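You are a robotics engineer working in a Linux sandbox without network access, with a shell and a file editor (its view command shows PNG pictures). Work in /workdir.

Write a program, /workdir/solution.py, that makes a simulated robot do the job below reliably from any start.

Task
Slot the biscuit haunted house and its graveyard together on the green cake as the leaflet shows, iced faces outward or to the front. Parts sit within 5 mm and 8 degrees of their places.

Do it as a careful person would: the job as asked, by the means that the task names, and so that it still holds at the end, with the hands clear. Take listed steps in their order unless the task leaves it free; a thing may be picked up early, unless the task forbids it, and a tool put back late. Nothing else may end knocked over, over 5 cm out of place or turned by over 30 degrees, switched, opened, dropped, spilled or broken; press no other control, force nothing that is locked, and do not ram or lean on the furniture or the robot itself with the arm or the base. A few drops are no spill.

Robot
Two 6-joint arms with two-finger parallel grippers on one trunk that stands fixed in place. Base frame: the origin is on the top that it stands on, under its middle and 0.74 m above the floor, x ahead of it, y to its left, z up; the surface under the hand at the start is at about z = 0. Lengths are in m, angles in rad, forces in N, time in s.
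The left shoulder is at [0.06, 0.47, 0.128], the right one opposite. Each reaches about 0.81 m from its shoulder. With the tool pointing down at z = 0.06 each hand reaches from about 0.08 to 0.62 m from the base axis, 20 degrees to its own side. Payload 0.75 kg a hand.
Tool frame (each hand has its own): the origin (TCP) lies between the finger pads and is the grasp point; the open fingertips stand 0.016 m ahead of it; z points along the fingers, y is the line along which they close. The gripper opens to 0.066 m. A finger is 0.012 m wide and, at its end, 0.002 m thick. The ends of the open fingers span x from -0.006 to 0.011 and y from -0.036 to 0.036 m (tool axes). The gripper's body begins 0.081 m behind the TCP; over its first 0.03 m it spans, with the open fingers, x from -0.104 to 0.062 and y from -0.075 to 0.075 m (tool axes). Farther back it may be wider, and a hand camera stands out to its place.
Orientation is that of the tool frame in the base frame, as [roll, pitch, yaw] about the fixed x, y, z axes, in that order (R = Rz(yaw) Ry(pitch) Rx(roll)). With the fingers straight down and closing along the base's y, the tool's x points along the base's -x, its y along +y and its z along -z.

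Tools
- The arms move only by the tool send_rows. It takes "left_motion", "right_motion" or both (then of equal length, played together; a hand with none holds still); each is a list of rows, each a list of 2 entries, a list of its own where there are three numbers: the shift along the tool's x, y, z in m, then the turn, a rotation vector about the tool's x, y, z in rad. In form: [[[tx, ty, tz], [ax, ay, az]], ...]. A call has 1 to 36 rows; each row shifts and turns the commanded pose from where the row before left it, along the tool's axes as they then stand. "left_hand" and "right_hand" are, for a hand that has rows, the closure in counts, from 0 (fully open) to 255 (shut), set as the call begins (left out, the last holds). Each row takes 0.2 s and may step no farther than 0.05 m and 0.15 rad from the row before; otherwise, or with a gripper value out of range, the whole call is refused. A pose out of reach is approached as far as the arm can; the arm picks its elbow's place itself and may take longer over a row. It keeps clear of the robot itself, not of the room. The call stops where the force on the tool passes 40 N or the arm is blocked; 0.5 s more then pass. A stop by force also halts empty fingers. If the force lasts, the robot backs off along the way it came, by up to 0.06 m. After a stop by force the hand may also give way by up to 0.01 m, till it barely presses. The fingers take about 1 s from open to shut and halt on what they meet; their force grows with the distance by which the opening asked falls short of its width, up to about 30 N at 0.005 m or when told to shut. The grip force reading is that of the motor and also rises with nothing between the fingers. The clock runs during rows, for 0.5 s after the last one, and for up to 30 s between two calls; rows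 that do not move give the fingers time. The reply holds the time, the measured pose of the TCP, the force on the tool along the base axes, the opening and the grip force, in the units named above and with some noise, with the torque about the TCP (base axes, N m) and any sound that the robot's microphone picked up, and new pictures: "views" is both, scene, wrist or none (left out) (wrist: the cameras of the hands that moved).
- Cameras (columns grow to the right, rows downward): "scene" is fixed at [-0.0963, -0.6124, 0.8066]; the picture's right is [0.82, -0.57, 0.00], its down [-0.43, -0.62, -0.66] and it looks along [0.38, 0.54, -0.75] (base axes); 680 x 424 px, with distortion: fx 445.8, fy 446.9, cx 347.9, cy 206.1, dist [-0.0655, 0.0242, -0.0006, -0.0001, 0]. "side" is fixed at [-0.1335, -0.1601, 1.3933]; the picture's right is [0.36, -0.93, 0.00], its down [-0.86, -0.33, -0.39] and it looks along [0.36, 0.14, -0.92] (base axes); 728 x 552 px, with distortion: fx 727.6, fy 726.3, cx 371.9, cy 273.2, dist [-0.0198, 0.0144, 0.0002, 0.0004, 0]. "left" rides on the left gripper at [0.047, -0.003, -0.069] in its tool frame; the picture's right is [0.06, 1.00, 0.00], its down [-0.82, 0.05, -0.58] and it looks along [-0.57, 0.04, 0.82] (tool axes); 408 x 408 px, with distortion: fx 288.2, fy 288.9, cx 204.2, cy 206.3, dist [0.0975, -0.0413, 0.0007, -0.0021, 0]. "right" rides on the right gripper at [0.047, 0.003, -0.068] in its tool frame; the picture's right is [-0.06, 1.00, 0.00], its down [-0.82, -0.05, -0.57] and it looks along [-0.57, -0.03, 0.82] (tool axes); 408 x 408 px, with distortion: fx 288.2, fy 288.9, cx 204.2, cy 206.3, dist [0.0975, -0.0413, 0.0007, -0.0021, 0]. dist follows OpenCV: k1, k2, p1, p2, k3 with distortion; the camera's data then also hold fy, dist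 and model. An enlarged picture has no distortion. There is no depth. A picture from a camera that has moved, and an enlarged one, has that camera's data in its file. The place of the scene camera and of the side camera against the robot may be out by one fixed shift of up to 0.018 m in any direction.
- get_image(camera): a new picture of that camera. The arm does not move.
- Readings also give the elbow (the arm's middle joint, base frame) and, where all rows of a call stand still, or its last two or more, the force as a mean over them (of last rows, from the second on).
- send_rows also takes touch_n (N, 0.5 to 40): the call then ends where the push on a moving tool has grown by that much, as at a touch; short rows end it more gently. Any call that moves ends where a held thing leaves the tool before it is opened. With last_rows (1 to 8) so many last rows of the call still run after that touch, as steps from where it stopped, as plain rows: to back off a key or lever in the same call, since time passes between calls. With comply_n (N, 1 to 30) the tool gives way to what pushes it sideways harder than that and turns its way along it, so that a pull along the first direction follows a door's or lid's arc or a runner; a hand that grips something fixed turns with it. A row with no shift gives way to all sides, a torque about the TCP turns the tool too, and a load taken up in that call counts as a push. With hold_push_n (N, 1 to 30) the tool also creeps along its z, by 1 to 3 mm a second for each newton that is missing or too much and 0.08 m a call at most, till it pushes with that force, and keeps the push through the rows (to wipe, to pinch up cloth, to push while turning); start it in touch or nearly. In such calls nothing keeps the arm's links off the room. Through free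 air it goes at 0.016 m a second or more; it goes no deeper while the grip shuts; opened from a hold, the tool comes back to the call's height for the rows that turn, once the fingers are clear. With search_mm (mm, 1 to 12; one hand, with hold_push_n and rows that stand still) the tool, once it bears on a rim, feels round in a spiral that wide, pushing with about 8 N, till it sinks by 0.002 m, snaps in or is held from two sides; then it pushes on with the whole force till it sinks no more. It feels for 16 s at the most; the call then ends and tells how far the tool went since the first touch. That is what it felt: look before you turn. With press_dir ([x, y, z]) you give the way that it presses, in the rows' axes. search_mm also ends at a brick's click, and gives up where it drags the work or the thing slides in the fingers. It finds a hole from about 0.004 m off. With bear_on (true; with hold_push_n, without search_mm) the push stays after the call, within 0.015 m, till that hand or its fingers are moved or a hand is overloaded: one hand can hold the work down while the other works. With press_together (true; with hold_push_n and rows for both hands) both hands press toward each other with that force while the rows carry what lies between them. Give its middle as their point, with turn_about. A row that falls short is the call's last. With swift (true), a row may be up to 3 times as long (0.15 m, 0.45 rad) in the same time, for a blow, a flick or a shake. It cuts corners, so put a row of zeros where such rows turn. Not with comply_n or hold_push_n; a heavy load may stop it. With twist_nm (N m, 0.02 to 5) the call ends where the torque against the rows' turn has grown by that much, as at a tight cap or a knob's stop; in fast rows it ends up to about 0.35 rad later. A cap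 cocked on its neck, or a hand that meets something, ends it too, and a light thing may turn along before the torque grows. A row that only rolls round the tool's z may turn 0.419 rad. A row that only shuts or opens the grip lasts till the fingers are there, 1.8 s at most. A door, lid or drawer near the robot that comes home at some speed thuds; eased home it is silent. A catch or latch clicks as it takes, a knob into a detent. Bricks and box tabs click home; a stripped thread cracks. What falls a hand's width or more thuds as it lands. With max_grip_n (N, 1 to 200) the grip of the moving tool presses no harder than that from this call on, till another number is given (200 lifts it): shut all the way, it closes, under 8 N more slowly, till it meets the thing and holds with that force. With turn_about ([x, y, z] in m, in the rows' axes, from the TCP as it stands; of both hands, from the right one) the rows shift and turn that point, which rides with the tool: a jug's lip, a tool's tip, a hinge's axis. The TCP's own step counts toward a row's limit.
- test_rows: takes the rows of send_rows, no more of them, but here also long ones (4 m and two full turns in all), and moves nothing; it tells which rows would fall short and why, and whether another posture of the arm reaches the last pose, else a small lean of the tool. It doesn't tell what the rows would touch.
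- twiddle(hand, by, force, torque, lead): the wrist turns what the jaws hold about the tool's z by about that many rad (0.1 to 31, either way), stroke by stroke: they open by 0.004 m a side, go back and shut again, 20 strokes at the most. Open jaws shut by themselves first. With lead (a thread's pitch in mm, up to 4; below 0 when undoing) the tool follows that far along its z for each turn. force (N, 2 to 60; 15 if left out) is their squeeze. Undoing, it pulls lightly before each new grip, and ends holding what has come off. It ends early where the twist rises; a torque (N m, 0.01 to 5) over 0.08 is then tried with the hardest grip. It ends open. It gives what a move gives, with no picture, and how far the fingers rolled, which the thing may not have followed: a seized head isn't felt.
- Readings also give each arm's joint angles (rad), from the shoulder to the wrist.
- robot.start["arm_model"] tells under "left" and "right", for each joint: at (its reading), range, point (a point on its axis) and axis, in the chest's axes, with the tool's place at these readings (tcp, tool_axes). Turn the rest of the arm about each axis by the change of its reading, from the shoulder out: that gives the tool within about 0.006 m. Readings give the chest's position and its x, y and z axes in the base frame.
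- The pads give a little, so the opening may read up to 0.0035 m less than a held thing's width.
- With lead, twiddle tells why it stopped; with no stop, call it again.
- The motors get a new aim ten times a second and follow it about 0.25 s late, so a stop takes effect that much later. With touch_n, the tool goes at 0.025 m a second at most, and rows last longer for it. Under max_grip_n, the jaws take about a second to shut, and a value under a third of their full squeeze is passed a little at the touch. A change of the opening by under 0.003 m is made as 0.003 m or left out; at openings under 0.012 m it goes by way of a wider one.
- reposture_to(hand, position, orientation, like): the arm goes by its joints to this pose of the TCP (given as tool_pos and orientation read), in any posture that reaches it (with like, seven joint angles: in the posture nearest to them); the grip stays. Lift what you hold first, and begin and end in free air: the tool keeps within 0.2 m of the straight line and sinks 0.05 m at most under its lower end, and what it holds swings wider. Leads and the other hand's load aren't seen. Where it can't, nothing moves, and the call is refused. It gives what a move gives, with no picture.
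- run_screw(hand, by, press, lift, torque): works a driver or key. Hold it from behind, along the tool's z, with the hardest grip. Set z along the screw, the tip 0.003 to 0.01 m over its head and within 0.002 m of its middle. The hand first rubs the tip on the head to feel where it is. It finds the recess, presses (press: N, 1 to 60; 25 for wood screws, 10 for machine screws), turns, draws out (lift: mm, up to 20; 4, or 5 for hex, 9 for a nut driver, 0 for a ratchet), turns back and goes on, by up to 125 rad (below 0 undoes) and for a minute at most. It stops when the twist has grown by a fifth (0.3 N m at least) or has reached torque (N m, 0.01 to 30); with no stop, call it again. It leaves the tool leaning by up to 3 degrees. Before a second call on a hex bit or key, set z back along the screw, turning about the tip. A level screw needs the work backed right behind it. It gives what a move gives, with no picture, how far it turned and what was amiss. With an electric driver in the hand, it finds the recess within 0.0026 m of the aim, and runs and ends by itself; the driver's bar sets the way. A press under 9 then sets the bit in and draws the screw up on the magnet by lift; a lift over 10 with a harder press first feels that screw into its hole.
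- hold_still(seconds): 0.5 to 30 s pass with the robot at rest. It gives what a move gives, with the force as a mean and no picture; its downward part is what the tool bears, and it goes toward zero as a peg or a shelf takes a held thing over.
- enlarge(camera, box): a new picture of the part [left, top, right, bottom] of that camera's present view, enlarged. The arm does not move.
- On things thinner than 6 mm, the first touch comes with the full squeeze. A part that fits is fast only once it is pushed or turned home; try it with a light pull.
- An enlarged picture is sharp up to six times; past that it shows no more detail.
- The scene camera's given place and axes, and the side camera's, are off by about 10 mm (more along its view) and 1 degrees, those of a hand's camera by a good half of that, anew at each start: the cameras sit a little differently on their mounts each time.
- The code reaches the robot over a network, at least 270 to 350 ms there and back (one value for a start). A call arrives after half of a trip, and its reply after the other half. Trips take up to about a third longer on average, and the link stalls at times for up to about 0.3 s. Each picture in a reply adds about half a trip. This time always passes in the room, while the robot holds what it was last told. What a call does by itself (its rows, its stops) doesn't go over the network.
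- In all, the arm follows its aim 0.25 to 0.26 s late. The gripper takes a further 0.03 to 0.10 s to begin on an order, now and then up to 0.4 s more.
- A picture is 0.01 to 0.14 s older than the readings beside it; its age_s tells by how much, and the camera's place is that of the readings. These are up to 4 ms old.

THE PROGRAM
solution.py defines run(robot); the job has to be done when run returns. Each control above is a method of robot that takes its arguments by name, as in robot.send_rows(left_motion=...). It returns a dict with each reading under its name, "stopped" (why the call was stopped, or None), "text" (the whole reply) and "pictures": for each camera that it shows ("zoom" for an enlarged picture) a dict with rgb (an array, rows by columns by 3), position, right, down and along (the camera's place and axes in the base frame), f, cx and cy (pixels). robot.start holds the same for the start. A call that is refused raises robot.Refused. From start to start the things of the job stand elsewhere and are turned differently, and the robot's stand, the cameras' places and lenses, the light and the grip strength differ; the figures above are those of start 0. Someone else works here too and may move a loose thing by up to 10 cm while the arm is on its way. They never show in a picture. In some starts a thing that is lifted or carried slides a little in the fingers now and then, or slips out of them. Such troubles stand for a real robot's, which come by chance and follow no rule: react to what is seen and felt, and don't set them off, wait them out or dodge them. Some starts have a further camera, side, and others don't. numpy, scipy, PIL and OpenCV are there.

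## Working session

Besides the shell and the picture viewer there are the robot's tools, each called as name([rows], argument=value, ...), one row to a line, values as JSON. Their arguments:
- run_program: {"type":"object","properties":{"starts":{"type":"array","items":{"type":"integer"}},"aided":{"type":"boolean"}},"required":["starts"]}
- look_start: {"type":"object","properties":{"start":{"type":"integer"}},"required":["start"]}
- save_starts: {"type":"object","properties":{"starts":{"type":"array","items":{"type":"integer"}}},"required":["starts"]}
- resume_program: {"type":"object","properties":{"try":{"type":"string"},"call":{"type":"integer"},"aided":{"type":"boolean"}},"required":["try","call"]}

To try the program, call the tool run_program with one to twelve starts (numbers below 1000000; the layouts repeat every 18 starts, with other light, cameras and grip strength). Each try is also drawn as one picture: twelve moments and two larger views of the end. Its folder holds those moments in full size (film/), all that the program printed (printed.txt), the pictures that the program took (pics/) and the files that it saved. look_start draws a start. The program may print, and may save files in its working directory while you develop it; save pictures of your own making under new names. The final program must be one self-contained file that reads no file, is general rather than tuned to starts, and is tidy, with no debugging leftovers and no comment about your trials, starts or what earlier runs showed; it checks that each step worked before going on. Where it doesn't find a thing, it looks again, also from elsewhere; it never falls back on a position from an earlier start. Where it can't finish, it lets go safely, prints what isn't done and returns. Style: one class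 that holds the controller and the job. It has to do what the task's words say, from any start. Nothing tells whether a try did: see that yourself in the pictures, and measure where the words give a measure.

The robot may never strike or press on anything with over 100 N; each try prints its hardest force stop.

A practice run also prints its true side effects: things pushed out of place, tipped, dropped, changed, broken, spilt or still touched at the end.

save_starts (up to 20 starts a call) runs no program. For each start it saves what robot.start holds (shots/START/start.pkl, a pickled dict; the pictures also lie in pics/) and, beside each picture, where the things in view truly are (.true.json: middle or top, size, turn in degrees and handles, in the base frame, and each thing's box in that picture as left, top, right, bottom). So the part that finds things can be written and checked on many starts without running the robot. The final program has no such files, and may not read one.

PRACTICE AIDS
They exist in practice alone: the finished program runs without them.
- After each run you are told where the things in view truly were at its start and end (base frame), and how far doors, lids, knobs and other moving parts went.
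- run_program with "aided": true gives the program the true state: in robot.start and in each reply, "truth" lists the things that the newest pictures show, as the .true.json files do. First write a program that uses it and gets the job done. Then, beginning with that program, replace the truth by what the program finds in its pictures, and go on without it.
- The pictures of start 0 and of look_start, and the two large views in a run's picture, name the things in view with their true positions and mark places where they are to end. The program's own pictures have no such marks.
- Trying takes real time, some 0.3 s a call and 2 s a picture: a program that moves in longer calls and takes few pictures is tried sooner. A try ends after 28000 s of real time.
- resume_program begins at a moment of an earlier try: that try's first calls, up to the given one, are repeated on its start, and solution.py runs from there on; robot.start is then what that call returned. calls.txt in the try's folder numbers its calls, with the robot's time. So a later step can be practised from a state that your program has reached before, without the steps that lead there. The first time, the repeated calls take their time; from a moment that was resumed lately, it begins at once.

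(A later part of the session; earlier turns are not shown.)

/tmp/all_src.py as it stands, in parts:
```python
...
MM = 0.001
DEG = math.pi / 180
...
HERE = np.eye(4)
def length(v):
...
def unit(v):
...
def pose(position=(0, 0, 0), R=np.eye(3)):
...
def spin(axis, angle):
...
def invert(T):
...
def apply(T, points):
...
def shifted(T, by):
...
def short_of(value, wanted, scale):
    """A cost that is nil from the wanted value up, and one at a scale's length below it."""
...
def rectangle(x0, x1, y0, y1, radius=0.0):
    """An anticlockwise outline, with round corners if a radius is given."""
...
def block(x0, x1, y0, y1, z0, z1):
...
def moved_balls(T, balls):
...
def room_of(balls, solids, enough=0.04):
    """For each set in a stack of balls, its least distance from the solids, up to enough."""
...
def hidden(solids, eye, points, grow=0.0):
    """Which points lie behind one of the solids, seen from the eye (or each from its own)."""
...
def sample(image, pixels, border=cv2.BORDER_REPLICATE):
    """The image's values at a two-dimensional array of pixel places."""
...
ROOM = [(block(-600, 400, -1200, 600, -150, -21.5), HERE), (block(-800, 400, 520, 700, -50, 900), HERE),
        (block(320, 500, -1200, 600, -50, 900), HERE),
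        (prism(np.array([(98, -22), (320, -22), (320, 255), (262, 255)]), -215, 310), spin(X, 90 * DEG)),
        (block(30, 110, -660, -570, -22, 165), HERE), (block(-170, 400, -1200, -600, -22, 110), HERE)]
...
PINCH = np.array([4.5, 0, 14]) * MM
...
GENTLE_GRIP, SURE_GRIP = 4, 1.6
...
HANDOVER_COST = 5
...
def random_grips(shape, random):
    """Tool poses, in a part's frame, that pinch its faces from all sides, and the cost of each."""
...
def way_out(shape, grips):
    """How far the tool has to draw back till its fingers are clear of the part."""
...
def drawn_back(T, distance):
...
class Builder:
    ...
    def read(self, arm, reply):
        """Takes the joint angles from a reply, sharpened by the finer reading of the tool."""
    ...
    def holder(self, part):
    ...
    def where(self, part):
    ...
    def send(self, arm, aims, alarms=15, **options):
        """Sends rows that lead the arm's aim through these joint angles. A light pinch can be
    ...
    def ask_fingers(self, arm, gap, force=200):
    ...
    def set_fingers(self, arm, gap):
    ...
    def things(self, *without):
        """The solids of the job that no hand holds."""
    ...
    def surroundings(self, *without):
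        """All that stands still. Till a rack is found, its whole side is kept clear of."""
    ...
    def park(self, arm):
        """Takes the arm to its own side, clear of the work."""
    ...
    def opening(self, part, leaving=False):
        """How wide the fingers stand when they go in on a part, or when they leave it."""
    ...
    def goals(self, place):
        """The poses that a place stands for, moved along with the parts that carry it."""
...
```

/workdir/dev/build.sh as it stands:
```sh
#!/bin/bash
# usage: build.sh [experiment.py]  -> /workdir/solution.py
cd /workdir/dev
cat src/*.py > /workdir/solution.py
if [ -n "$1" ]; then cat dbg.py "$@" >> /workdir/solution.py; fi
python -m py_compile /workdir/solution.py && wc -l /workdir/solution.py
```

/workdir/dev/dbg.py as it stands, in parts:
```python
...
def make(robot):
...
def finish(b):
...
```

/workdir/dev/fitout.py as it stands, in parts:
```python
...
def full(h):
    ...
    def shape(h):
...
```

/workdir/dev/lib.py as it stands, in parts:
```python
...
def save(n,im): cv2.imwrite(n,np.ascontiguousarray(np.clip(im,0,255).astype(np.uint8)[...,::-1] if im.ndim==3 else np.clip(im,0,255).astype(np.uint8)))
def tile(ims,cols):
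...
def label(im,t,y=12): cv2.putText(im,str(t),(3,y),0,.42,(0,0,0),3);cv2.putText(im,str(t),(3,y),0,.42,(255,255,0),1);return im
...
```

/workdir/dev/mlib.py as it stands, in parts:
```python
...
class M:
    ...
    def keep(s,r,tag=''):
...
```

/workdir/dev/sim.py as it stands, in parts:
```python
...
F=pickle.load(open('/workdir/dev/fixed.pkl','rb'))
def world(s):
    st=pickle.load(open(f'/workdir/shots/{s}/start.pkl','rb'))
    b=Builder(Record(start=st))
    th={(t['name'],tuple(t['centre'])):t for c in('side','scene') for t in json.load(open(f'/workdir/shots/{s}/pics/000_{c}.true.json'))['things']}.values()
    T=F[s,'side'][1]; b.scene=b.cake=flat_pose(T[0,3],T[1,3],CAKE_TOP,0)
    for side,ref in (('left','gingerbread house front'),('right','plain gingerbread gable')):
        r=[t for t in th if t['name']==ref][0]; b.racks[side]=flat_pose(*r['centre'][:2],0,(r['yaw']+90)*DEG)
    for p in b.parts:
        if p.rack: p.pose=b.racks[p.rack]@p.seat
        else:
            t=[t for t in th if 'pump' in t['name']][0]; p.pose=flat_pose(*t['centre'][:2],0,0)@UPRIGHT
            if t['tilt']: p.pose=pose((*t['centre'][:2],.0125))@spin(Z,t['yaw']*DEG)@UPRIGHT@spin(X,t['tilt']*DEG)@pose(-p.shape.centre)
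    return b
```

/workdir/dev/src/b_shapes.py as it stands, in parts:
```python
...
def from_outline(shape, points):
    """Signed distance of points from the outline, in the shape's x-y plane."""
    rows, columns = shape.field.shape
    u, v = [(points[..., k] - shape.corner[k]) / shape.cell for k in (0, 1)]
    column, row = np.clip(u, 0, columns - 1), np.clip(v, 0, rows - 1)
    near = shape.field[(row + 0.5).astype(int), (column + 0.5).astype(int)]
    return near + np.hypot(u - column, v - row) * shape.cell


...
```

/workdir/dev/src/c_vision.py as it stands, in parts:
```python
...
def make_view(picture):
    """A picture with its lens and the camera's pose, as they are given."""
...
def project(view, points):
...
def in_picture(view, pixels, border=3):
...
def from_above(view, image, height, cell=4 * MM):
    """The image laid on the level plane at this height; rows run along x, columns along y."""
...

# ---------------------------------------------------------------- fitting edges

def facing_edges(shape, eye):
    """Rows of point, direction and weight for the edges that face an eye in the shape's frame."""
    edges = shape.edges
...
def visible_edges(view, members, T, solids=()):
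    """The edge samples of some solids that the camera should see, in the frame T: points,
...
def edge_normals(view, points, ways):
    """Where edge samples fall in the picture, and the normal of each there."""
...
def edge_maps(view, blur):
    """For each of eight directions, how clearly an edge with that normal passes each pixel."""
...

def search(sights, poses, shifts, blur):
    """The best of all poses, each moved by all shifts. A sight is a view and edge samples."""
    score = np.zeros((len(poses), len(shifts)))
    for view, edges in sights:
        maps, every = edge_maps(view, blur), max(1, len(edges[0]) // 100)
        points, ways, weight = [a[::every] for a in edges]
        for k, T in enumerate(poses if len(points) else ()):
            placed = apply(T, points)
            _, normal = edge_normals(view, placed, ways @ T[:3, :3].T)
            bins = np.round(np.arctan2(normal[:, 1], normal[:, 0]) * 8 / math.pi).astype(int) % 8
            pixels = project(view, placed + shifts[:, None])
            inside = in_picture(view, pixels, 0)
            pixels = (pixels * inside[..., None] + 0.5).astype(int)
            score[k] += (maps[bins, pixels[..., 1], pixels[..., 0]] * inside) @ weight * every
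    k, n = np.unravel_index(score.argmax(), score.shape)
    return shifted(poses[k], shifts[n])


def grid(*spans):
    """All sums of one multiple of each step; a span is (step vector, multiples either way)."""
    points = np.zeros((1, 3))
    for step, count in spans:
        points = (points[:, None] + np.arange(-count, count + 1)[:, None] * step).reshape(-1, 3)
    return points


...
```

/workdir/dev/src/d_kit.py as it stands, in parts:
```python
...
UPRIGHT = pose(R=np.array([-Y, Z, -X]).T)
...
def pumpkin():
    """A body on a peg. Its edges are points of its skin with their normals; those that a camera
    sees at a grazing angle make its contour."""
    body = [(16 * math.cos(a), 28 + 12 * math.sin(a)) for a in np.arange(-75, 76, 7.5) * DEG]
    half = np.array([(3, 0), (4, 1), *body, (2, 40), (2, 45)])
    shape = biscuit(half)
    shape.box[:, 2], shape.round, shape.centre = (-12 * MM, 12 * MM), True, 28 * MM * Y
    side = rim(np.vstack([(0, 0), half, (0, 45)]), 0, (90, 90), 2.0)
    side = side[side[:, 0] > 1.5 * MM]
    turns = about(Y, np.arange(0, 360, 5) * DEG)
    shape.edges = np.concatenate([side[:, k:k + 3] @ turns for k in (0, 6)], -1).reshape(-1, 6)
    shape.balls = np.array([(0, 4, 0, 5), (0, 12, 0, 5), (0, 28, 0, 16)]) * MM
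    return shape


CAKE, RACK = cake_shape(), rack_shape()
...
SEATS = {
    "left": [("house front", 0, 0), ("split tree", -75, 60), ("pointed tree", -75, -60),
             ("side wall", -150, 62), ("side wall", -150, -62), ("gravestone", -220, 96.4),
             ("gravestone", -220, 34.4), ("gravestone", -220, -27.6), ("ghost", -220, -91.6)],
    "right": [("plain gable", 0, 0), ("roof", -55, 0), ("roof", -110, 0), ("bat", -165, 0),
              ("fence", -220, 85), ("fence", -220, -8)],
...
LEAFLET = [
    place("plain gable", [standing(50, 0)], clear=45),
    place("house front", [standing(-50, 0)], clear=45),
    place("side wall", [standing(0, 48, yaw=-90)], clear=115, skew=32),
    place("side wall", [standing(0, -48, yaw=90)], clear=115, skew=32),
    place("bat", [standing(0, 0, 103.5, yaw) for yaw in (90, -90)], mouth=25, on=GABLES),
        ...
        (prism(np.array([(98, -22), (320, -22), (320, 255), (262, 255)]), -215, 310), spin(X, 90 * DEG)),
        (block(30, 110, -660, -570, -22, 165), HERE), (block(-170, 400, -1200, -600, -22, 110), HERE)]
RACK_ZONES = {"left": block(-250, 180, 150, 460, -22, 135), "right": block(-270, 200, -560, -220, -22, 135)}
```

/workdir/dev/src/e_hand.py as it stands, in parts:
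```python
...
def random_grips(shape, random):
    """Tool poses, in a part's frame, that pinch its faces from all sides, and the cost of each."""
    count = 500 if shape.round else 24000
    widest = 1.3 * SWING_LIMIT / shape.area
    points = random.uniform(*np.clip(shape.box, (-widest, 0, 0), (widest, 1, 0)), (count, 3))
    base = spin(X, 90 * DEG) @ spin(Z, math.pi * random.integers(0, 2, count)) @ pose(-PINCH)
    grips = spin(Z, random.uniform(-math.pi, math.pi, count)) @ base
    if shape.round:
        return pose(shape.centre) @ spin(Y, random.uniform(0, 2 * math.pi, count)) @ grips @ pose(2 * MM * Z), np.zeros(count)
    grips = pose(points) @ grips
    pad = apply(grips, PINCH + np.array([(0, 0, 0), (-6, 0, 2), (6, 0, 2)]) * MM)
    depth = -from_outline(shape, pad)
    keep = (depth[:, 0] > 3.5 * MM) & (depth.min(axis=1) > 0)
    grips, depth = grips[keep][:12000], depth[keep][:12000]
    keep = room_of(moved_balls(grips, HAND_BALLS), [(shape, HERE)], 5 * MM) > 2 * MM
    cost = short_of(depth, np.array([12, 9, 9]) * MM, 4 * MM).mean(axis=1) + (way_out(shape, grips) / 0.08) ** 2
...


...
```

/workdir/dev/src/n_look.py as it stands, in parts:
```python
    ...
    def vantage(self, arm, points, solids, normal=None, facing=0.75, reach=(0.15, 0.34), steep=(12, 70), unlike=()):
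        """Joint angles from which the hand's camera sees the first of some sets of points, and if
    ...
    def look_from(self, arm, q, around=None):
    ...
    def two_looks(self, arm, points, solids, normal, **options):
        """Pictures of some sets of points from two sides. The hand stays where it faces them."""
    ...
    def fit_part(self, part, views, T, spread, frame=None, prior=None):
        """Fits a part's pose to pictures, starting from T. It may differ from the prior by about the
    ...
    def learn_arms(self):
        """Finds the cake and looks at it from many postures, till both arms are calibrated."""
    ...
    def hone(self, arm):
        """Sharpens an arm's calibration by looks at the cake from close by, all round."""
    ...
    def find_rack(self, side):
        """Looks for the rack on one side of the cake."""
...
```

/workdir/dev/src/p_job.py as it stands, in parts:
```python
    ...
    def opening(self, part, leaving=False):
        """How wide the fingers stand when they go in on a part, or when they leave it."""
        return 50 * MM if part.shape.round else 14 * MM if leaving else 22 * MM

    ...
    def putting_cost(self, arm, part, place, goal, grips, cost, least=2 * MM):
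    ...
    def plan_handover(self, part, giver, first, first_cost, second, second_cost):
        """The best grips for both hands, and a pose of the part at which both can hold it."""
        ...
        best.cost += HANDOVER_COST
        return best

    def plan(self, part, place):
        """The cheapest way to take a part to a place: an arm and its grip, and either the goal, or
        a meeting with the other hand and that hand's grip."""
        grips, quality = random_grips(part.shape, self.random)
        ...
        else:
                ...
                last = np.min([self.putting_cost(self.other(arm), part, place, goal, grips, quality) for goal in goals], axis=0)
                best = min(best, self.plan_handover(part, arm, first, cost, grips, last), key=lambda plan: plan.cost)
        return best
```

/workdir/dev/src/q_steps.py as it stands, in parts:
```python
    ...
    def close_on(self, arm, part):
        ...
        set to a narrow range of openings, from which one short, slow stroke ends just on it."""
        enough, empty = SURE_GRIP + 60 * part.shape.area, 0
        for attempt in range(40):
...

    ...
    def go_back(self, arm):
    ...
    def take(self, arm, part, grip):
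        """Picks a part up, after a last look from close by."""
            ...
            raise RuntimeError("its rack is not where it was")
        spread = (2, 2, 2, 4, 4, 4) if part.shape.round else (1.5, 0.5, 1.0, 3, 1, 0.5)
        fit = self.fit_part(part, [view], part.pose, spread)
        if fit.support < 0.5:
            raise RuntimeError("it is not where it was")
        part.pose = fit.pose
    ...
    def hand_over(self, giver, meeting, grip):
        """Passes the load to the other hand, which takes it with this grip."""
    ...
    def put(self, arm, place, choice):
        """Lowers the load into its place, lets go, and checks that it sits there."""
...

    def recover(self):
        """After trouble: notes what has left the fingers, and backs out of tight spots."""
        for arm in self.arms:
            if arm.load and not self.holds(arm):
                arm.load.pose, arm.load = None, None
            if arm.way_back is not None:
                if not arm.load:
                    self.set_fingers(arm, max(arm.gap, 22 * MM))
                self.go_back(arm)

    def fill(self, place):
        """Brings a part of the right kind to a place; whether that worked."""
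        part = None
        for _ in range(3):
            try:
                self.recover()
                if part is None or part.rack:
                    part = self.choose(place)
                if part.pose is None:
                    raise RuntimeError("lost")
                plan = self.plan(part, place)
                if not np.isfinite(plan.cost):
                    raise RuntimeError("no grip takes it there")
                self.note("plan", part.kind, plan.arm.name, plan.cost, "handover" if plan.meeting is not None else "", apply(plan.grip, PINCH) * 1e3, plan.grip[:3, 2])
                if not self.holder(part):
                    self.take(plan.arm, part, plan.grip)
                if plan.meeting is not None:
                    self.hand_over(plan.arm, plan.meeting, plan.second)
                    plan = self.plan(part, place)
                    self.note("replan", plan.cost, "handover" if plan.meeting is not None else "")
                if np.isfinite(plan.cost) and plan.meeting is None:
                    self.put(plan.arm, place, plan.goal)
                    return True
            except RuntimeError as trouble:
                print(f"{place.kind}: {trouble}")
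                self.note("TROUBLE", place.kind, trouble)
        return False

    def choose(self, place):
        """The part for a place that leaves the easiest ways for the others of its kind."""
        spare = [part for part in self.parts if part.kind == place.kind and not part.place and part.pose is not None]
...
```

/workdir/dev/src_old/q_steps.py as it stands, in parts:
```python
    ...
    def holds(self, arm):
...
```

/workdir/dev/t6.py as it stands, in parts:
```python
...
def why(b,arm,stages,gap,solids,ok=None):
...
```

View /tmp/a.png

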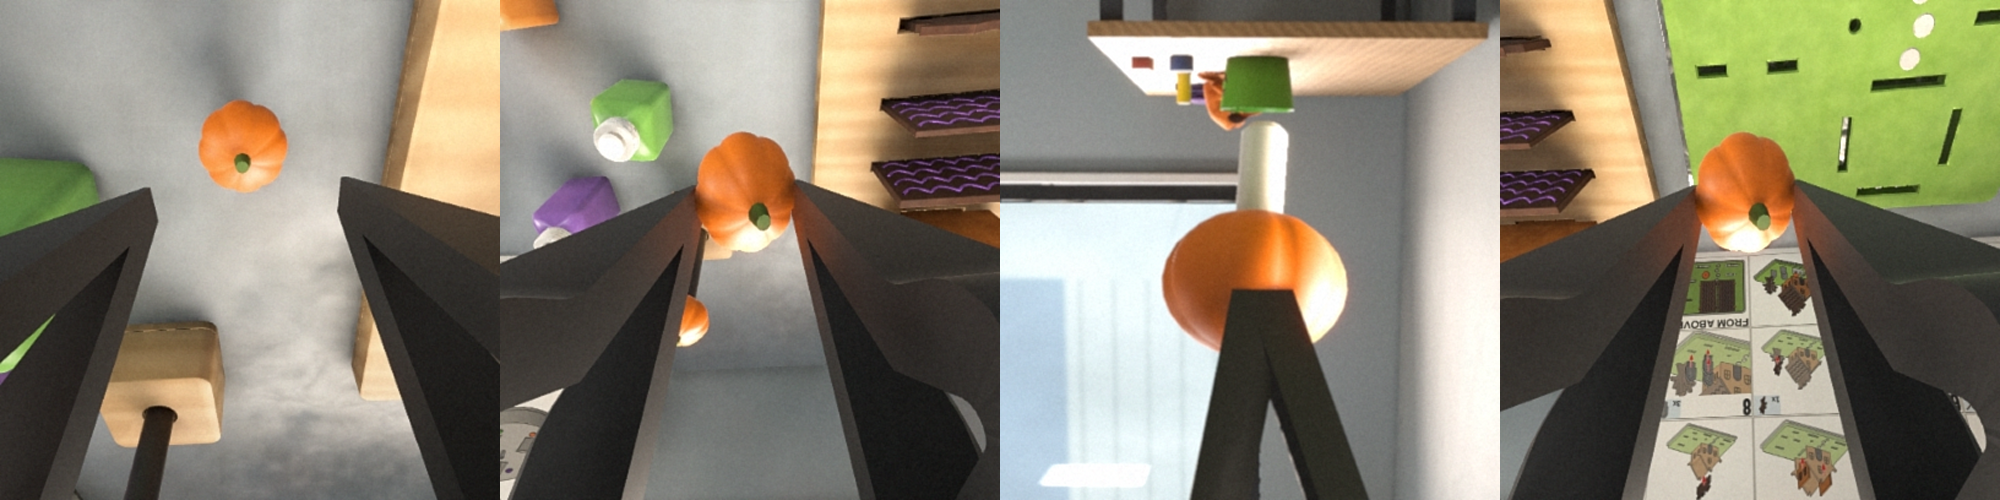

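```bash
cd /workdir/dev; python - <<'E'
def sub(f,a,b,n=1):
    s=open('src/'+f).read(); assert s.count(a)>=1,(f,a); open('src/'+f,'w').write(s.replace(a,b,n))
sub('c_vision.py','''

# ---------------------------------------------------------------- fitting edges
''','''

def orange_spots(view):
    """Where lone orange patches of the pumpkin's size lie on the level of its middle, best first."""
    red, green, blue = np.moveaxis(view.rgb, -1, 0)
    orange = np.float32((red - blue > 0.5 * red + 10) & (green < 0.76 * red) & (green > 0.3 * red))
    mask, ground = from_above(view, orange, 25 * MM, 2 * MM)
    radius = np.hypot(*np.mgrid[-17:18, -17:18]) * 2
    disc, ring = radius < 14, (radius > 24) & (radius < 34)
    score = cv2.filter2D(mask, -1, np.float32(disc / disc.sum() - 1.3 * ring / ring.sum()))
    count, labels = cv2.connectedComponents(np.uint8(score > 0.4))
    patches = sorted([labels == k for k in range(1, count)], key=lambda patch: -score[patch].max())
    return [np.average(ground[patch], axis=0, weights=score[patch] - 0.4) for patch in patches]


def crossing(views, points):
    """Where the lines of sight to these points come nearest, and how far they miss it."""
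    eyes = np.array([view.pose[:3, 3] for view in views])
    across = np.eye(3) - np.einsum("ki,kj->kij", *[unit(points - eyes)] * 2)
    point = np.linalg.solve(across.sum(axis=0), np.einsum("kij,kj->i", across, eyes))
    return point, length(np.einsum("kij,kj->ki", across, point - eyes)).max()


# ---------------------------------------------------------------- fitting edges
''')
sub('b_shapes.py','''    u, v = [(points[..., k] - shape.corner[k]) / shape.cell for k in (0, 1)]
''','''    x = np.hypot(points[..., 0], points[..., 2]) if shape.round else points[..., 0]
    u, v = (x - shape.corner[0]) / shape.cell, (points[..., 1] - shape.corner[1]) / shape.cell
''')
sub('b_shapes.py','"""Signed distance of points from the outline, in the shape\'s x-y plane."""','"""Signed distance of points from the outline, in the shape\'s x-y plane or, if the shape is\n    round, in the plane through its y axis."""')
sub('d_kit.py','(-12 * MM, 12 * MM), True','(-22 * MM, 22 * MM), True')
E
cat > t8.py <<'E'
from lib import *
for s in range(18):
  st=pickle.load(open(f'/workdir/shots/{s}/start.pkl','rb'))
  t=[t for c in('side','scene') for t in json.load(open(f'/workdir/shots/{s}/pics/000_{c}.true.json'))['things'] if 'pump' in t['name']][0]
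  out=[]
  for c in ('scene','side','right'):
    sp=orange_spots(make_view(st['pictures'][c]))
    out.append(c+' '+' '.join('*%d'%(length(p[:2]-t['centre'][:2])*1e3) if length(p[:2]-t['centre'][:2])<.05 else '(%.2f,%.2f)'%tuple(p[:2]) for p in sp))
  print(s,' | '.join(out))
E
time python t8.py
```

```text
0 scene *10 (0.54,-0.54) (0.43,0.31) (0.50,0.49) (0.47,0.39) (0.29,0.38) (0.28,0.26) (0.30,0.45) (0.30,0.32) (0.45,-0.35) (0.30,0.50) | side (0.52,-0.61) (0.26,-0.68) (0.45,0.30) (0.30,0.32) (0.29,0.28) (0.30,0.41) (0.30,0.45) (0.29,0.25) (0.44,0.37) (0.47,-0.29) (0.29,0.37) (0.48,-0.38) *16 | right 
1 scene *17 (0.49,0.52) (0.28,0.42) (0.46,0.43) (0.41,0.33) (0.55,-0.46) (0.51,-0.35) (0.26,0.30) (0.28,0.37) (0.60,-0.24) | side *22 (0.49,-0.53) (0.23,-0.60) (0.40,0.33) (0.27,0.46) (0.25,0.34) (0.26,0.38) (0.27,0.50) (0.24,0.30) (0.51,-0.26) (0.26,0.42) (0.51,-0.34) | right 
2 scene (0.49,-0.16) (0.60,-0.60) (0.38,0.59) (0.43,-0.34) (0.33,0.43) (0.46,-0.75) (0.16,-0.54) (0.19,0.40) (0.62,0.35) (0.20,0.50) (0.30,-0.24) (0.33,-0.13) (0.21,0.57) (0.36,0.53) | side *8 (0.35,-0.20) (0.27,0.45) (0.28,0.58) (0.21,-0.50) (0.20,-0.54) (0.60,0.15) (0.39,-0.50) (0.42,0.47) (0.43,0.57) | right *32 (0.37,-0.18)
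3 scene *41 (0.26,0.43) (0.23,0.30) (0.46,-0.71) (0.40,0.32) (0.49,-0.38) (0.29,-0.63) (0.27,-0.71) | side *26 (0.52,-0.51) (0.22,-0.64) (0.25,0.38) (0.37,0.29) (0.26,0.44) (0.23,0.31) (0.22,0.27) (0.73,0.22) (0.46,-0.36) | right (0.49,-0.36)
4 scene *25 (0.49,-0.47) (0.28,0.40) (0.45,0.42) (0.44,-0.30) (0.27,0.28) (0.28,0.34) (0.72,0.30) (0.28,0.47) (0.66,-0.75) (0.46,-0.19) | side *4 (0.33,0.30) (0.29,0.26) (0.25,-0.61) (0.42,-0.57) (0.43,0.37) (0.28,0.43) (0.44,-0.28) | right (0.46,-0.28) (0.55,0.01)
5 scene *13 (0.44,-0.36) (0.32,0.38) (0.47,0.42) (0.45,0.54) (0.42,-0.26) | side *29 (0.50,0.41) (0.33,0.33) (0.31,0.42) (0.49,0.46) (0.32,0.29) (0.44,-0.30) (0.44,-0.36) (0.32,0.37) (0.71,0.06) | right (0.45,-0.30)
6 scene *25 (0.47,-0.52) (0.44,-0.28) (0.41,0.46) | side *18 (0.43,0.36) (0.24,-0.60) (0.49,0.51) (0.32,0.54) (0.55,0.54) (0.32,0.50) (0.61,-0.43) (0.28,0.30) (0.32,0.42) (0.32,0.37) (0.28,0.43) (0.43,0.44) (0.49,0.43) (0.58,-0.18) (0.50,-0.27) (0.27,0.48) (0.28,0.35) (0.52,0.47) | right 
7 scene *18 (0.43,0.32) (0.47,0.49) (0.29,0.25) (0.58,-0.54) (0.30,0.47) (0.32,0.32) (0.47,0.38) (0.42,0.39) (0.31,0.36) (0.27,0.36) (0.47,0.42) (0.47,0.41) | side (0.49,-0.60) *30 (0.27,0.32) (0.28,0.28) (0.52,-0.31) (0.44,0.38) (0.43,0.43) (0.42,0.45) (0.43,0.35) | right 
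8 scene *9 (0.56,-0.75) (0.74,-0.63) (0.46,0.44) (0.25,-0.51) (0.53,0.61) (0.50,0.53) (0.31,0.40) (0.33,0.47) (0.34,0.59) (0.45,-0.15) | side (0.50,-0.43) (0.25,-0.51) *5 (0.38,-0.12) (0.40,-0.19) (0.47,0.49) (0.45,0.44) (0.30,0.44) | right (0.55,-0.38) (0.60,-0.36)
9 scene *14 (0.57,-0.50) (0.47,0.33) (0.49,-0.31) (0.42,-0.42) (0.32,0.28) (0.35,0.36) (0.35,0.53) (0.52,0.43) (0.35,0.49) (0.56,0.55) (0.47,0.41) (0.52,0.52) | side *19 (0.51,-0.59) (0.26,-0.64) (0.32,0.33) (0.33,0.46) (0.33,0.37) (0.32,0.29) (0.33,0.50) (0.44,-0.34) (0.41,-0.43) (0.32,0.42) | right (0.42,-0.33)
10 scene (0.50,-0.48) *39 (0.68,-0.75) (0.40,0.34) (0.44,0.49) (0.27,0.45) (0.26,0.26) (0.29,0.33) (0.16,-0.70) (0.26,0.49) (0.29,0.38) (0.24,0.38) (0.44,0.38) (0.25,0.30) (0.23,0.42) (0.46,-0.40) (0.54,-0.27) (0.49,-0.37) (0.43,0.44) (0.19,-0.66) (0.21,-0.68) | side *6 (0.28,0.30) (0.25,0.42) (0.19,-0.68) (0.47,-0.35) (0.21,-0.64) (0.38,-0.65) (0.42,0.35) | right 
11 scene *8 (0.54,-0.49) (0.49,0.49) (0.31,0.33) (0.46,-0.30) (0.30,0.40) (0.47,0.42) (0.30,0.47) (0.30,0.28) | side (0.40,-0.57) *27 (0.26,0.33) (0.26,0.46) (0.41,-0.25) (0.41,0.41) (0.24,-0.57) (0.21,-0.61) (0.23,-0.62) | right (0.52,-0.32)
12 scene (0.53,-0.51) *19 (0.28,0.40) (0.27,0.34) (0.26,0.28) (0.29,0.46) (0.47,0.50) | side (0.26,0.38) (0.25,-0.60) *2 (0.27,0.46) (0.44,-0.56) (0.43,-0.31) (0.41,0.38) | right 
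13 scene *22 (0.43,0.51) (0.29,0.44) (0.28,0.56) (0.46,0.59) (0.47,0.68) (0.45,-0.18) (0.28,0.63) (0.28,0.68) (0.75,0.36) (0.30,0.50) | side *4 (0.51,-0.44) (0.72,0.22) (0.48,0.53) (0.25,-0.51) (0.30,0.62) (0.47,-0.12) (0.31,0.42) (0.54,0.08) (0.46,0.48) (0.47,-0.22) | right (0.55,-0.36) (0.60,-0.34)
14 scene (0.45,-0.37) (0.61,-0.65) (0.44,0.59) (0.40,0.41) (0.40,-0.15) (0.43,0.51) (0.37,-0.26) (0.17,-0.59) (0.20,-0.57) (0.26,0.48) (0.25,0.35) (0.27,0.44) (0.26,0.54) (0.17,-0.55) | side *11 (0.19,-0.55) (0.39,-0.23) (0.27,0.55) (0.41,-0.51) (0.27,0.41) (0.27,0.46) (0.27,0.50) (0.27,0.50) | right (0.45,-0.43) (0.46,-0.48)
15 scene *24 (0.41,0.49) (0.26,0.42) (0.47,0.66) (0.27,0.61) (0.27,0.54) (0.26,0.66) (0.55,-0.35) (0.44,0.56) (0.28,0.48) (0.47,-0.21) (0.44,0.65) | side *8 (0.49,-0.46) (0.71,0.25) (0.42,0.45) (0.25,-0.50) (0.43,0.55) (0.47,-0.17) (0.27,0.55) (0.27,0.43) (0.27,0.47) (0.27,0.59) (0.48,-0.26) (0.27,0.39) (0.27,0.52) | right (0.53,-0.36) (0.60,-0.32)
16 scene *9 (0.41,-0.41) (0.41,0.55) (0.26,-0.50) (0.26,0.46) (0.42,-0.19) (0.27,0.61) (0.42,-0.11) | side (0.52,-0.39) *15 (0.30,0.55) (0.49,0.64) (0.44,0.48) (0.47,0.56) (0.44,-0.19) (0.30,0.49) (0.28,0.43) (0.30,0.62) | right (0.48,-0.14) (0.43,-0.12)
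17 scene *11 (0.52,-0.54) (0.55,0.39) (0.50,0.32) (0.38,0.47) (0.38,0.32) (0.39,0.37) (0.35,0.26) (0.34,0.39) (0.34,0.43) (0.34,0.30) (0.54,-0.33) | side *18 (0.40,-0.63) (0.43,-0.38) (0.19,-0.64) (0.47,0.35) (0.47,0.41) | right 
real	0m2.151s
user	0m1.911s
sys	0m0.517s
```

```bash
cd /workdir/dev; cat > ed.py <<'E'
def sub(f,a,b,n=1):
    s=open('/workdir/dev/src/'+f).read(); assert s.count(a)>=1,(f,a); open('/workdir/dev/src/'+f,'w').write(s.replace(a,b,n))
def between(f,a,b,new):
    s=open('/workdir/dev/src/'+f).read(); i=s.index(a); j=s.index(b,i) if b else len(s); open('/workdir/dev/src/'+f,'w').write(s[:i]+new+s[j:])
def append(f,t): open('/workdir/dev/src/'+f,'a').write(t)
E
python - <<'E'
from ed import *
between('c_vision.py','def search(sights','def grid(','''def evidence(view, maps, placed, ways, weight, shifts=np.zeros((1, 3))):
    """How well some edge samples lie on a picture's edges when they are moved by each shift."""
    _, normal = edge_normals(view, placed, ways)
    bins = np.round(np.arctan2(normal[:, 1], normal[:, 0]) * 8 / math.pi).astype(int) % 8
    pixels = project(view, placed + shifts[:, None])
    inside = in_picture(view, pixels, 0)
    pixels = (pixels * inside[..., None] + 0.5).astype(int)
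    return (maps[bins, pixels[..., 1], pixels[..., 0]] * inside) @ weight


def search(sights, poses, shifts, blur):
    """The best of all poses, each moved by all shifts. A sight is a view and edge samples."""
    score = np.zeros((len(poses), len(shifts)))
    for view, edges in sights:
        maps, every = edge_maps(view, blur), max(1, len(edges[0]) // 100)
        points, ways, weight = [a[::every] for a in edges]
        for k, T in enumerate(poses if len(points) else ()):
            score[k] += evidence(view, maps, apply(T, points), ways @ T[:3, :3].T, weight * every, shifts)
    k, n = np.unravel_index(score.argmax(), score.shape)
    return shifted(poses[k], shifts[n])


def likeliest(views, shape, poses, solids):
    """The pose whose edges are best borne out by the pictures; edges that are not there count against it."""
    score = np.zeros(len(poses))
    for view in views:
        maps = edge_maps(view, 2.5)
        maps -= 0.12
        for k, T in enumerate(poses):
            score[k] += evidence(view, maps, *visible_edges(view, [(shape, T)], HERE, solids + [(shape, T)]))[0]
    return poses[score.argmax()]


''')
sub('d_kit.py','(0, 28, 0, 16)])','(0, 28, 0, 16), (0, 43, 0, 2)])')
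append('n_look.py','''
    def sweep(self, near):
        """Pictures of the table, beginning at one spot and going on outward from there."""
        spots = np.array([0.3, 0, near[2]]) + grid((0.2 * X, 1), (0.18 * Y, 2)) - 0.09 * Y
        for spot in [near, *spots[np.argsort(length(spots - near))]]:
            arm = min([arm for arm in self.arms if not arm.load], key=lambda arm: length(arm.shoulder - spot))
            points = spot + grid((0.05 * X, 2), (0.05 * Y, 2))
            yield self.look_from(arm, self.vantage(arm, [points], self.surroundings(), reach=(0.25, 0.38), steep=(50, 85)))

    def inspect(self, part, arm, spot):
        """Looks at an orange spot from two sides; the pumpkin's pose if it is there, else None."""
        shape, solids = part.shape, self.surroundings()
        points = spot + grid((0.025 * X, 1), (0.025 * Y, 1), (0.015 * Z, 1))
        views = self.two_looks(arm, [points], [], None, reach=(0.17, 0.3), steep=(35, 70))
        found = [min(orange_spots(view), key=lambda other: length(other - spot), default=None) for view in views]
        self.keep("spot", views, part.kind, pose(spot), pose(spot), [])
        if any(point is None for point in found):
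            return None
        centre, miss = crossing(views, np.array(found))
        axes = Rotation.random(3000, random_state=0).as_matrix()
        poses = pose(centre, np.vstack([[UPRIGHT[:3, :3]], axes])) @ pose(-shape.centre)
        poses = poses[abs(room_of(moved_balls(poses, shape.balls), solids)) < 4.5 * MM][:400]
        self.note("spot", spot * 1e3, centre * 1e3, miss * 1e3, len(poses))
        if miss > 4 * MM or not len(poses):
            return None
        T = likeliest(views, shape, poses, self.things())
        fit = self.fit_part(part, views, T, (2, 2, 2, 6, 1, 6), T @ pose(shape.centre))
        return fit.pose if fit.support > 0.45 else None

    def find_pumpkin(self, part, near):
        tried = []
        for view in self.sweep(near):
            for spot in orange_spots(view):
                known = hidden(self.surroundings(), view.pose[:3, 3], spot[None], 2 * MM)[0]
                if not known and sum(length(spot - other) < 0.02 for other in tried) < 2:
                    tried.append(spot)
                    part.pose = self.inspect(part, view.arm, spot)
                    if part.pose is not None:
                        self.note("pumpkin", apply(part.pose, part.shape.centre) * 1e3, part.pose[:3, 1])
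                        return
        raise RuntimeError("it is nowhere to be seen")
''')
between('p_job.py','        return best\n',None,open('src/p_job.py').read().split('        return best\n',1)[1].join(['        return best\n','']))
sub('p_job.py','''key=lambda plan: plan.cost)
        return best''','''key=lambda plan: plan.cost)
        for arm, first, cost in firsts:
            if not np.isfinite(best.cost):
                last = np.min([self.putting_cost(arm, part, place, goal, grips, quality) for goal in goals], axis=0)
                cosine = grips[:, :3, 2] @ grips[last.argmin(), :3, 2]
                relay = np.where(cosine < 0.1, quality + short_of(-cosine, 0.3, 0.3) + last.min() + HANDOVER_COST, np.inf)
                best = self.plan_handover(part, arm, first, cost, grips, relay)
        return best''')
sub('p_job.py','''a meeting with the other hand and that hand's grip."""''','''a meeting with the other hand and that hand's grip. The other hand puts it in its place, or
        else holds it for the first to take anew."""''')
sub('q_steps.py','''        enough, empty = SURE_GRIP''','''        if part.shape.round:
            self.ask_fingers(arm, 36 * MM)
            self.ask_fingers(arm, 0, GENTLE_GRIP)
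            self.send(arm, [arm.aim] * 6)
            self.note("closed", part.kind, 0, arm.gap * 1e3, arm.squeeze)
            if arm.gap < 20 * MM:
                raise RuntimeError("the fingers did not close on it")
            return
        enough, empty = SURE_GRIP''')
sub('q_steps.py','''        spread = (2, 2, 2, 4, 4, 4) if part.shape.round else (1.5, 0.5, 1.0, 3, 1, 0.5)
        fit = self.fit_part(part, [view], part.pose, spread)
        if fit.support < 0.5:
''','''        spread = (1.5, 1.5, 1.5, 2, 1, 2) if part.shape.round else (1.5, 0.5, 1.0, 3, 1, 0.5)
        fit = self.fit_part(part, [view], part.pose, spread)
        if fit.support < 0.4:
            part.last, part.pose = part.pose, part.pose if part.rack else None
''')
between('q_steps.py','    def recover(self)',None,'''    def recover(self):
        """After trouble: notes what has left the fingers, and backs out of tight spots."""
        for arm in self.arms:
            if arm.load and not self.holds(arm):
                arm.load.last, arm.load.pose, arm.load = self.where(arm.load), None, None
            if arm.way_back is not None:
                if not arm.load:
                    self.set_fingers(arm, max(arm.gap, 22 * MM))
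                self.go_back(arm)

    def carry(self, part, place):
        """Takes a part from wherever it is to a place."""
        if part.pose is None:
            if not part.shape.round:
                raise RuntimeError("lost")
            self.find_pumpkin(part, np.r_[part.last[:2, 3], 25 * MM])
        for _ in range(4):
            plan = self.plan(part, place)
            self.note("plan", part.kind, plan.cost, *([plan.arm.name, "handover" if plan.meeting is not None else "", apply(plan.grip, PINCH) * 1e3, plan.grip[:3, 2]] if np.isfinite(plan.cost) else []))
            if not np.isfinite(plan.cost):
                break
            if not self.holder(part):
                self.take(plan.arm, part, plan.grip)
            if plan.meeting is None:
                return self.put(plan.arm, place, plan.goal)
            self.hand_over(plan.arm, plan.meeting, plan.second)
        raise RuntimeError("no grip takes it there")

    def fill(self, place):
        """Brings a part of the right kind to a place; whether that worked."""
        part = None
        for _ in range(6):
            try:
                self.recover()
                if part is None or part.rack:
                    part = self.choose(place)
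                self.carry(part, place)
                return True
            except RuntimeError as trouble:
                self.note("TROUBLE", place.kind, trouble)
                print(f"{place.kind}: {trouble}")
        return False

    def choose(self, place):
        """The part for a place that leaves the easiest ways for the others of its kind."""
        spare = [part for part in self.parts if part.kind == place.kind and not part.place]
        spare = [part for part in spare if part.pose is not None] or spare[:1]
        if len(spare) == 1:
            return spare[0]
        places = [place] + [later for later in LEAFLET if later.kind == place.kind and later is not place][1 - len(spare):]
        costs = np.array([[self.plan(part, later).cost for part in spare] for later in places])
        self.note("choose", costs.round(1).tolist())
        costs = np.vstack([np.minimum(costs[0], 1000), np.minimum(costs[1:], 25)])
        return spare[linear_sum_assignment(costs + self.random.uniform(0, 1, costs.shape))[1][0]]

    def prepare(self):
        """Calibrates the arms and finds the things of the job."""
        self.learn_arms()
        for side in SEATS:
            self.find_rack(side)
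        self.find_pumpkin(self.parts[-1], apply(self.racks["right"], RACK.middle + 14 * MM * Z))
        for arm in self.arms:
            self.hone(arm)
''')
E
tail -22 src/p_job.py; cat > x5.py <<'E'
ONLY = None
def run(robot):
    b = make(robot)
    try:
        b.prepare()
        for place in LEAFLET:
            if all(p.place for p in b.parts if p.kind in place.on) and (not ONLY or place.kind in ONLY):
                b.note('=====', place.kind)
                if not b.fill(place):
                    b.note('FAILED', place.kind); print('FAILED', place.kind)
                    if any(arm.load for arm in b.arms): break
        b.recover()
        for arm in b.arms: b.park(arm)
    except Exception: traceback.print_exc(file=_LOG); print(traceback.format_exc()[-600:])
    finish(b)
E
./build.sh x5.py; python t4.py gravestone,ghost,pumpkin 3 8 16
```

```text
        if holder:
            firsts = [(holder, holder.grip[None], np.zeros(1))]
        else:
            firsts = [(arm, grips, self.taking_cost(arm, part, grips, quality)) for arm in self.arms]
        firsts = [first for first in firsts if np.isfinite(first[2]).any()]
        best, goals = Record(cost=np.inf, meeting=None), self.goals(place)
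        for arm, first, cost in firsts:
            for k, goal in enumerate(goals):
                total = self.putting_cost(arm, part, place, goal, first, cost, -1.5 * MM if holder else 2 * MM)
                if total.min() < best.cost:
                    best = Record(cost=total.min(), arm=arm, grip=first[total.argmin()], meeting=None, goal=k)
        for arm, first, cost in firsts:
            if best.cost > cost.min() + HANDOVER_COST + 3:
                last = np.min([self.putting_cost(self.other(arm), part, place, goal, grips, quality) for goal in goals], axis=0)
                best = min(best, self.plan_handover(part, arm, first, cost, grips, last), key=lambda plan: plan.cost)
        for arm, first, cost in firsts:
            if not np.isfinite(best.cost):
                last = np.min([self.putting_cost(arm, part, place, goal, grips, quality) for goal in goals], axis=0)
                cosine = grips[:, :3, 2] @ grips[last.argmin(), :3, 2]
                relay = np.where(cosine < 0.1, quality + short_of(-cosine, 0.3, 0.3) + last.min() + HANDOVER_COST, np.inf)
                best = self.plan_handover(part, arm, first, cost, grips, relay)
        return best
1784 /workdir/solution.py
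layout 3 [0.34 0.07]
  gravestone   left   15.5 [ 7. 50.] -42 HAND [ 3. 24.] -138 [ 0.22 -0.03  0.1 ] 6.6s
  gravestone   left    9.8 [12. 28.] -51 HAND [-2. 49.] 17 [ 0.21 -0.1   0.08] 3.0s
  gravestone   left    1.9 [-2. 37.] 6 0.3s
  pumpkin      right   1.3 [ 0. 26.] 2 0.3s
  ghost        left   13.1 [ 1. 48.] -16 HAND [ 5. 24.] -96 [ 0.19 -0.03  0.09] 0.7s
layout 8 [0.38 0.2 ]
  gravestone   left    0.2 [-0. 45.] -14 4.0s
  gravestone   left    0.2 [-1. 46.] 9 2.1s
  gravestone   left    0.2 [-1. 45.] 26 0.5s
   pumpkin FAIL
  ghost        left    2.8 [-8. 47.] 63 0.3s
layout 16 [0.38 0.21]
  gravestone   left    0.2 [-0. 45.] -14 3.8s
  gravestone   left    0.2 [-1. 46.] 9 2.0s
  gravestone   left    0.2 [-1. 45.] 26 0.4s
   pumpkin FAIL
  ghost        left    3.0 [-8. 47.] 63 0.3s
```

```bash
cd /workdir/dev; cat > t9.py <<'E'
from t6 import *
for s in map(int,sys.argv[1:]):
    b=world(s);print('layout',s,b.cake[:2,3])
    for place in LEAFLET:
        part=[p for p in b.parts if p.kind==place.kind and not p.place][-1]
        if place.kind=='pumpkin':
            G,c=random_grips(part.shape,b.random);out=way_out(part.shape,G);T=part.pose@G
            print(apply(part.pose,part.shape.centre),part.pose[:3,1])
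            for arm in b.arms:
                ok,t=why(b,arm,[T,drawn_back(T,out),drawn_back(T,out/2),shifted(T,.05*Z)],b.opening(part),b.surroundings(part));print(arm.name,t,np.sort(np.degrees(np.arccos(-G[ok,1,2]))).round()[::max(1,ok.sum()//10)])
                cost=np.min([b.putting_cost(arm,part,place,g,G,c) for g in b.goals(place)],axis=0);ok=np.isfinite(cost)
                print('  put',ok.sum(),np.sort(np.degrees(np.arccos(-G[ok,1,2]))).round()[::max(1,ok.sum()//10)],cost.min())
            pl=b.plan(part,place);print('  plan',pl.cost,pl.meeting is not None)
        part.pose=b.cake@place.poses[0];part.place=place;part.rack=None
E
python t9.py 8 16
```

```text
layout 8 [0.38 0.2 ]
[ 0.24 -0.38  0.01] [ 0.57 -0.37 -0.73]
left 500 j1:0 jump:0 self0:0 self1:0 self2:0 self3:0 things0:0 things1:0 things2:0 things3:0 []
  put 142 [12. 18. 22. 26. 30. 35. 42. 46. 52. 61. 67.] 1.094156990336884
right 500 j0:483 j1:320 j2:313 j4:280 j5:262 jump:262 self0:192 self1:186 self2:186 self3:180 things0:0 things1:0 things2:0 things3:0 []
  put 61 [31. 38. 42. 44. 46. 49. 52. 57. 61. 63. 68.] 1.7138325878328713
  plan inf False
layout 16 [0.38 0.21]
[ 0.32 -0.31  0.01] [-0.72 -0.56  0.41]
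left 500 j1:0 jump:0 self0:0 self1:0 self2:0 self3:0 things0:0 things1:0 things2:0 things3:0 []
  put 142 [12. 18. 22. 26. 30. 35. 42. 46. 52. 61. 67.] 1.0941569903368942
right 500 j1:299 j2:295 j3:252 j4:224 j5:215 jump:215 self0:187 self1:173 self2:173 self3:165 things0:0 things1:0 things2:0 things3:0 []
  put 53 [34. 38. 42. 44. 46. 50. 53. 58. 61. 63. 66.] 1.9566286885435096
  plan inf False
```

```bash
cd /workdir/dev; cat > t10.py <<'E'
from sim import *
ims=[]
for s in (8,16,0,4):
    b=world(s);st=b.robot.start
    v=make_view(st['pictures']['side']);T=F[s,'side'][1]
    v.pose=b.cake@invert(T)@v.pose
    u=np.arange(-.25,.2,.001);w=np.arange(-.3,-.78,-.001)
    P=apply(b.cake,np.stack([*np.meshgrid(w,u[::-1])[::-1],np.full((len(u),len(w)),-.0215)],-1))
    im=sample(v.rgb,project(v,P)).astype(np.uint8).copy()
    f=lambda x,y:(int((-.3-y)*1000),int((.2-x)*1000))
    for sh,U in ROOM[4:]: cv2.rectangle(im,f(*sh.box[0,:2]),f(*sh.box[1,:2]),(255,0,0))
    ims.append(label(im,s))
save('/tmp/a.png',tile(ims,4))
E
python t10.py; python - <<'E'
import json
for s in (8,):
  for t in json.load(open(f'/workdir/shots/{s}/pics/000_side.true.json'))['things']: print(t['name'],t['centre'],t.get('size'))
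E
```

```text
gingerbread house front [0.442, 0.475, 0.078] [0.153, 0.007, 0.145]
gingerbread side wall [0.295, 0.544, 0.047] [0.091, 0.007, 0.082]
gingerbread side wall [0.289, 0.42, 0.047] [0.091, 0.007, 0.082]
split tree biscuit [0.37, 0.538, 0.057] [0.084, 0.007, 0.102]
pointed tree biscuit [0.364, 0.418, 0.055] [0.084, 0.007, 0.098]
ghost biscuit [0.218, 0.393, 0.041] [0.044, 0.007, 0.07]
gravestone biscuit [0.227, 0.581, 0.035] [0.032, 0.007, 0.058]
gravestone biscuit [0.224, 0.519, 0.035] [0.032, 0.007, 0.058]
gravestone biscuit [0.221, 0.457, 0.035] [0.032, 0.007, 0.058]
plain gingerbread gable [0.382, -0.164, 0.078] [0.153, 0.007, 0.145]
bat biscuit [0.222, -0.205, 0.041] [0.132, 0.007, 0.07]
roof biscuit [0.275, -0.192, 0.053] [0.136, 0.007, 0.093]
roof biscuit [0.329, -0.178, 0.053] [0.136, 0.007, 0.093]
sugar pumpkin [0.241, -0.376, 0.018] [0.032, 0.032, 0.045]
fence biscuit [0.148, -0.137, 0.032] [0.062, 0.007, 0.051]
fence biscuit [0.171, -0.227, 0.032] [0.062, 0.007, 0.051]
```

View /tmp/a.png

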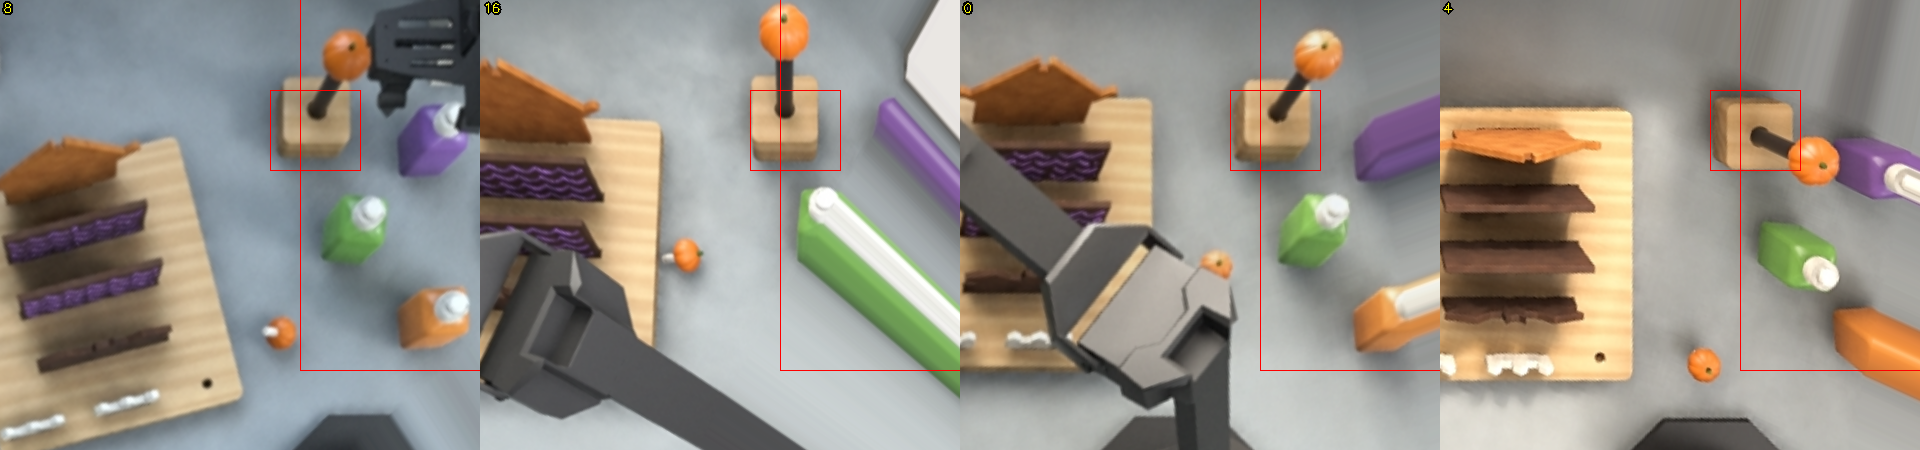

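```bash
cd /workdir/dev; python - <<'E'
from ed import *
sub('d_kit.py','''(block(30, 110, -660, -570, -22, 165), HERE), (block(-170, 400, -1200, -600, -22, 110), HERE)]''','''(block(30, 110, -660, -570, -22, 165), HERE), (block(-78, 0, -690, -612, -22, 110), HERE),
        (block(-170, 400, -1200, -685, -22, 110), HERE)]''')
sub('p_job.py','return 50 * MM if part.shape.round','return 44 * MM if part.shape.round')
sub('e_hand.py','count = 500 if shape.round','count = 1500 if shape.round')
s=open('sim.py').read().replace("pose((*t['centre'][:2],.0125))@spin(Z,t['yaw']*DEG)","pose((*t['centre'][:2],.0145))@spin(Z,90*DEG)");open('sim.py','w').write(s)
E
time python t9.py 8 16; for s in 2 3 5 7 10 12 14 0 15; do python t4.py pumpkin $s | tr '\n' ' '; echo; done
```

```text
layout 8 [0.38 0.2 ]
[ 0.24 -0.38  0.01] [-0.   -0.68 -0.73]
left 1500 j1:0 jump:0 self0:0 self1:0 self2:0 self3:0 things0:0 things1:0 things2:0 things3:0 []
  put 375 [11. 20. 25. 29. 33. 37. 41. 46. 51. 56. 68.] 1.0720947022972962
right 1500 j0:1468 j1:995 j2:977 j4:904 j5:858 jump:858 self0:673 self1:641 self2:641 self3:632 things0:51 things1:51 things2:50 things3:50 [135. 144. 147. 151. 156. 161. 165. 168. 169. 175.]
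  put 232 [27. 34. 36. 39. 41. 45. 48. 50. 53. 58. 68.] 1.611829936248003
  plan 7.109419677268991 True
layout 16 [0.38 0.21]
[ 0.32 -0.31  0.01] [-0.   -0.91  0.41]
left 1500 j1:0 jump:0 self0:0 self1:0 self2:0 self3:0 things0:0 things1:0 things2:0 things3:0 []
  put 375 [11. 20. 25. 29. 33. 37. 41. 46. 51. 56. 68.] 1.0720947022972713
right 1500 j1:957 j2:953 j3:925 j4:811 j5:759 jump:759 self0:685 self1:652 self2:652 self3:646 things0:35 things1:33 things2:33 things3:33 [58. 61. 62. 67. 70. 77. 79. 81. 85. 89. 90.]
  put 202 [29. 35. 38. 40. 42. 45. 48. 50. 53. 58. 68.] 1.6803355658677401
  plan 10.542634287957869 True
layout 2 [0.34 0.19]   pumpkin      right   1.6 [-1. 26.] -32 0.1s 
layout 3 [0.34 0.07]   pumpkin      right   1.2 [ 1. 26.] 16 0.6s 
layout 5 [0.37 0.06]   pumpkin      right   1.3 [-0. 26.] -13 0.2s 
layout 7 [0.36 0.07]   pumpkin      right   1.3 [-0. 26.] -10 0.5s 
layout 10 [0.32 0.05]   pumpkin      left    1.2 [ 1. 26.] 16 0.6s 
layout 12 [0.38 0.09]   pumpkin      left    1.2 [ 1. 26.] 16 0.6s 
layout 14 [0.32 0.15]   pumpkin      right   1.4 [-1. 26.] -21 0.2s 
layout 0 [0.38 0.04]   pumpkin      right   1.2 [ 1. 26.] 16 0.3s 
layout 15 [0.38 0.2 ]   pumpkin      left    1.4 [ 1. 26.] 22 0.4s 
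real	0m4.822s
user	0m4.852s
sys	0m0.184s
```

```bash
cd /workdir/dev; sed "s/^ONLY = None/ONLY = ['pumpkin']/" x5.py > x10.py; ./build.sh x10.py
```

```text
1785 /workdir/solution.py
```

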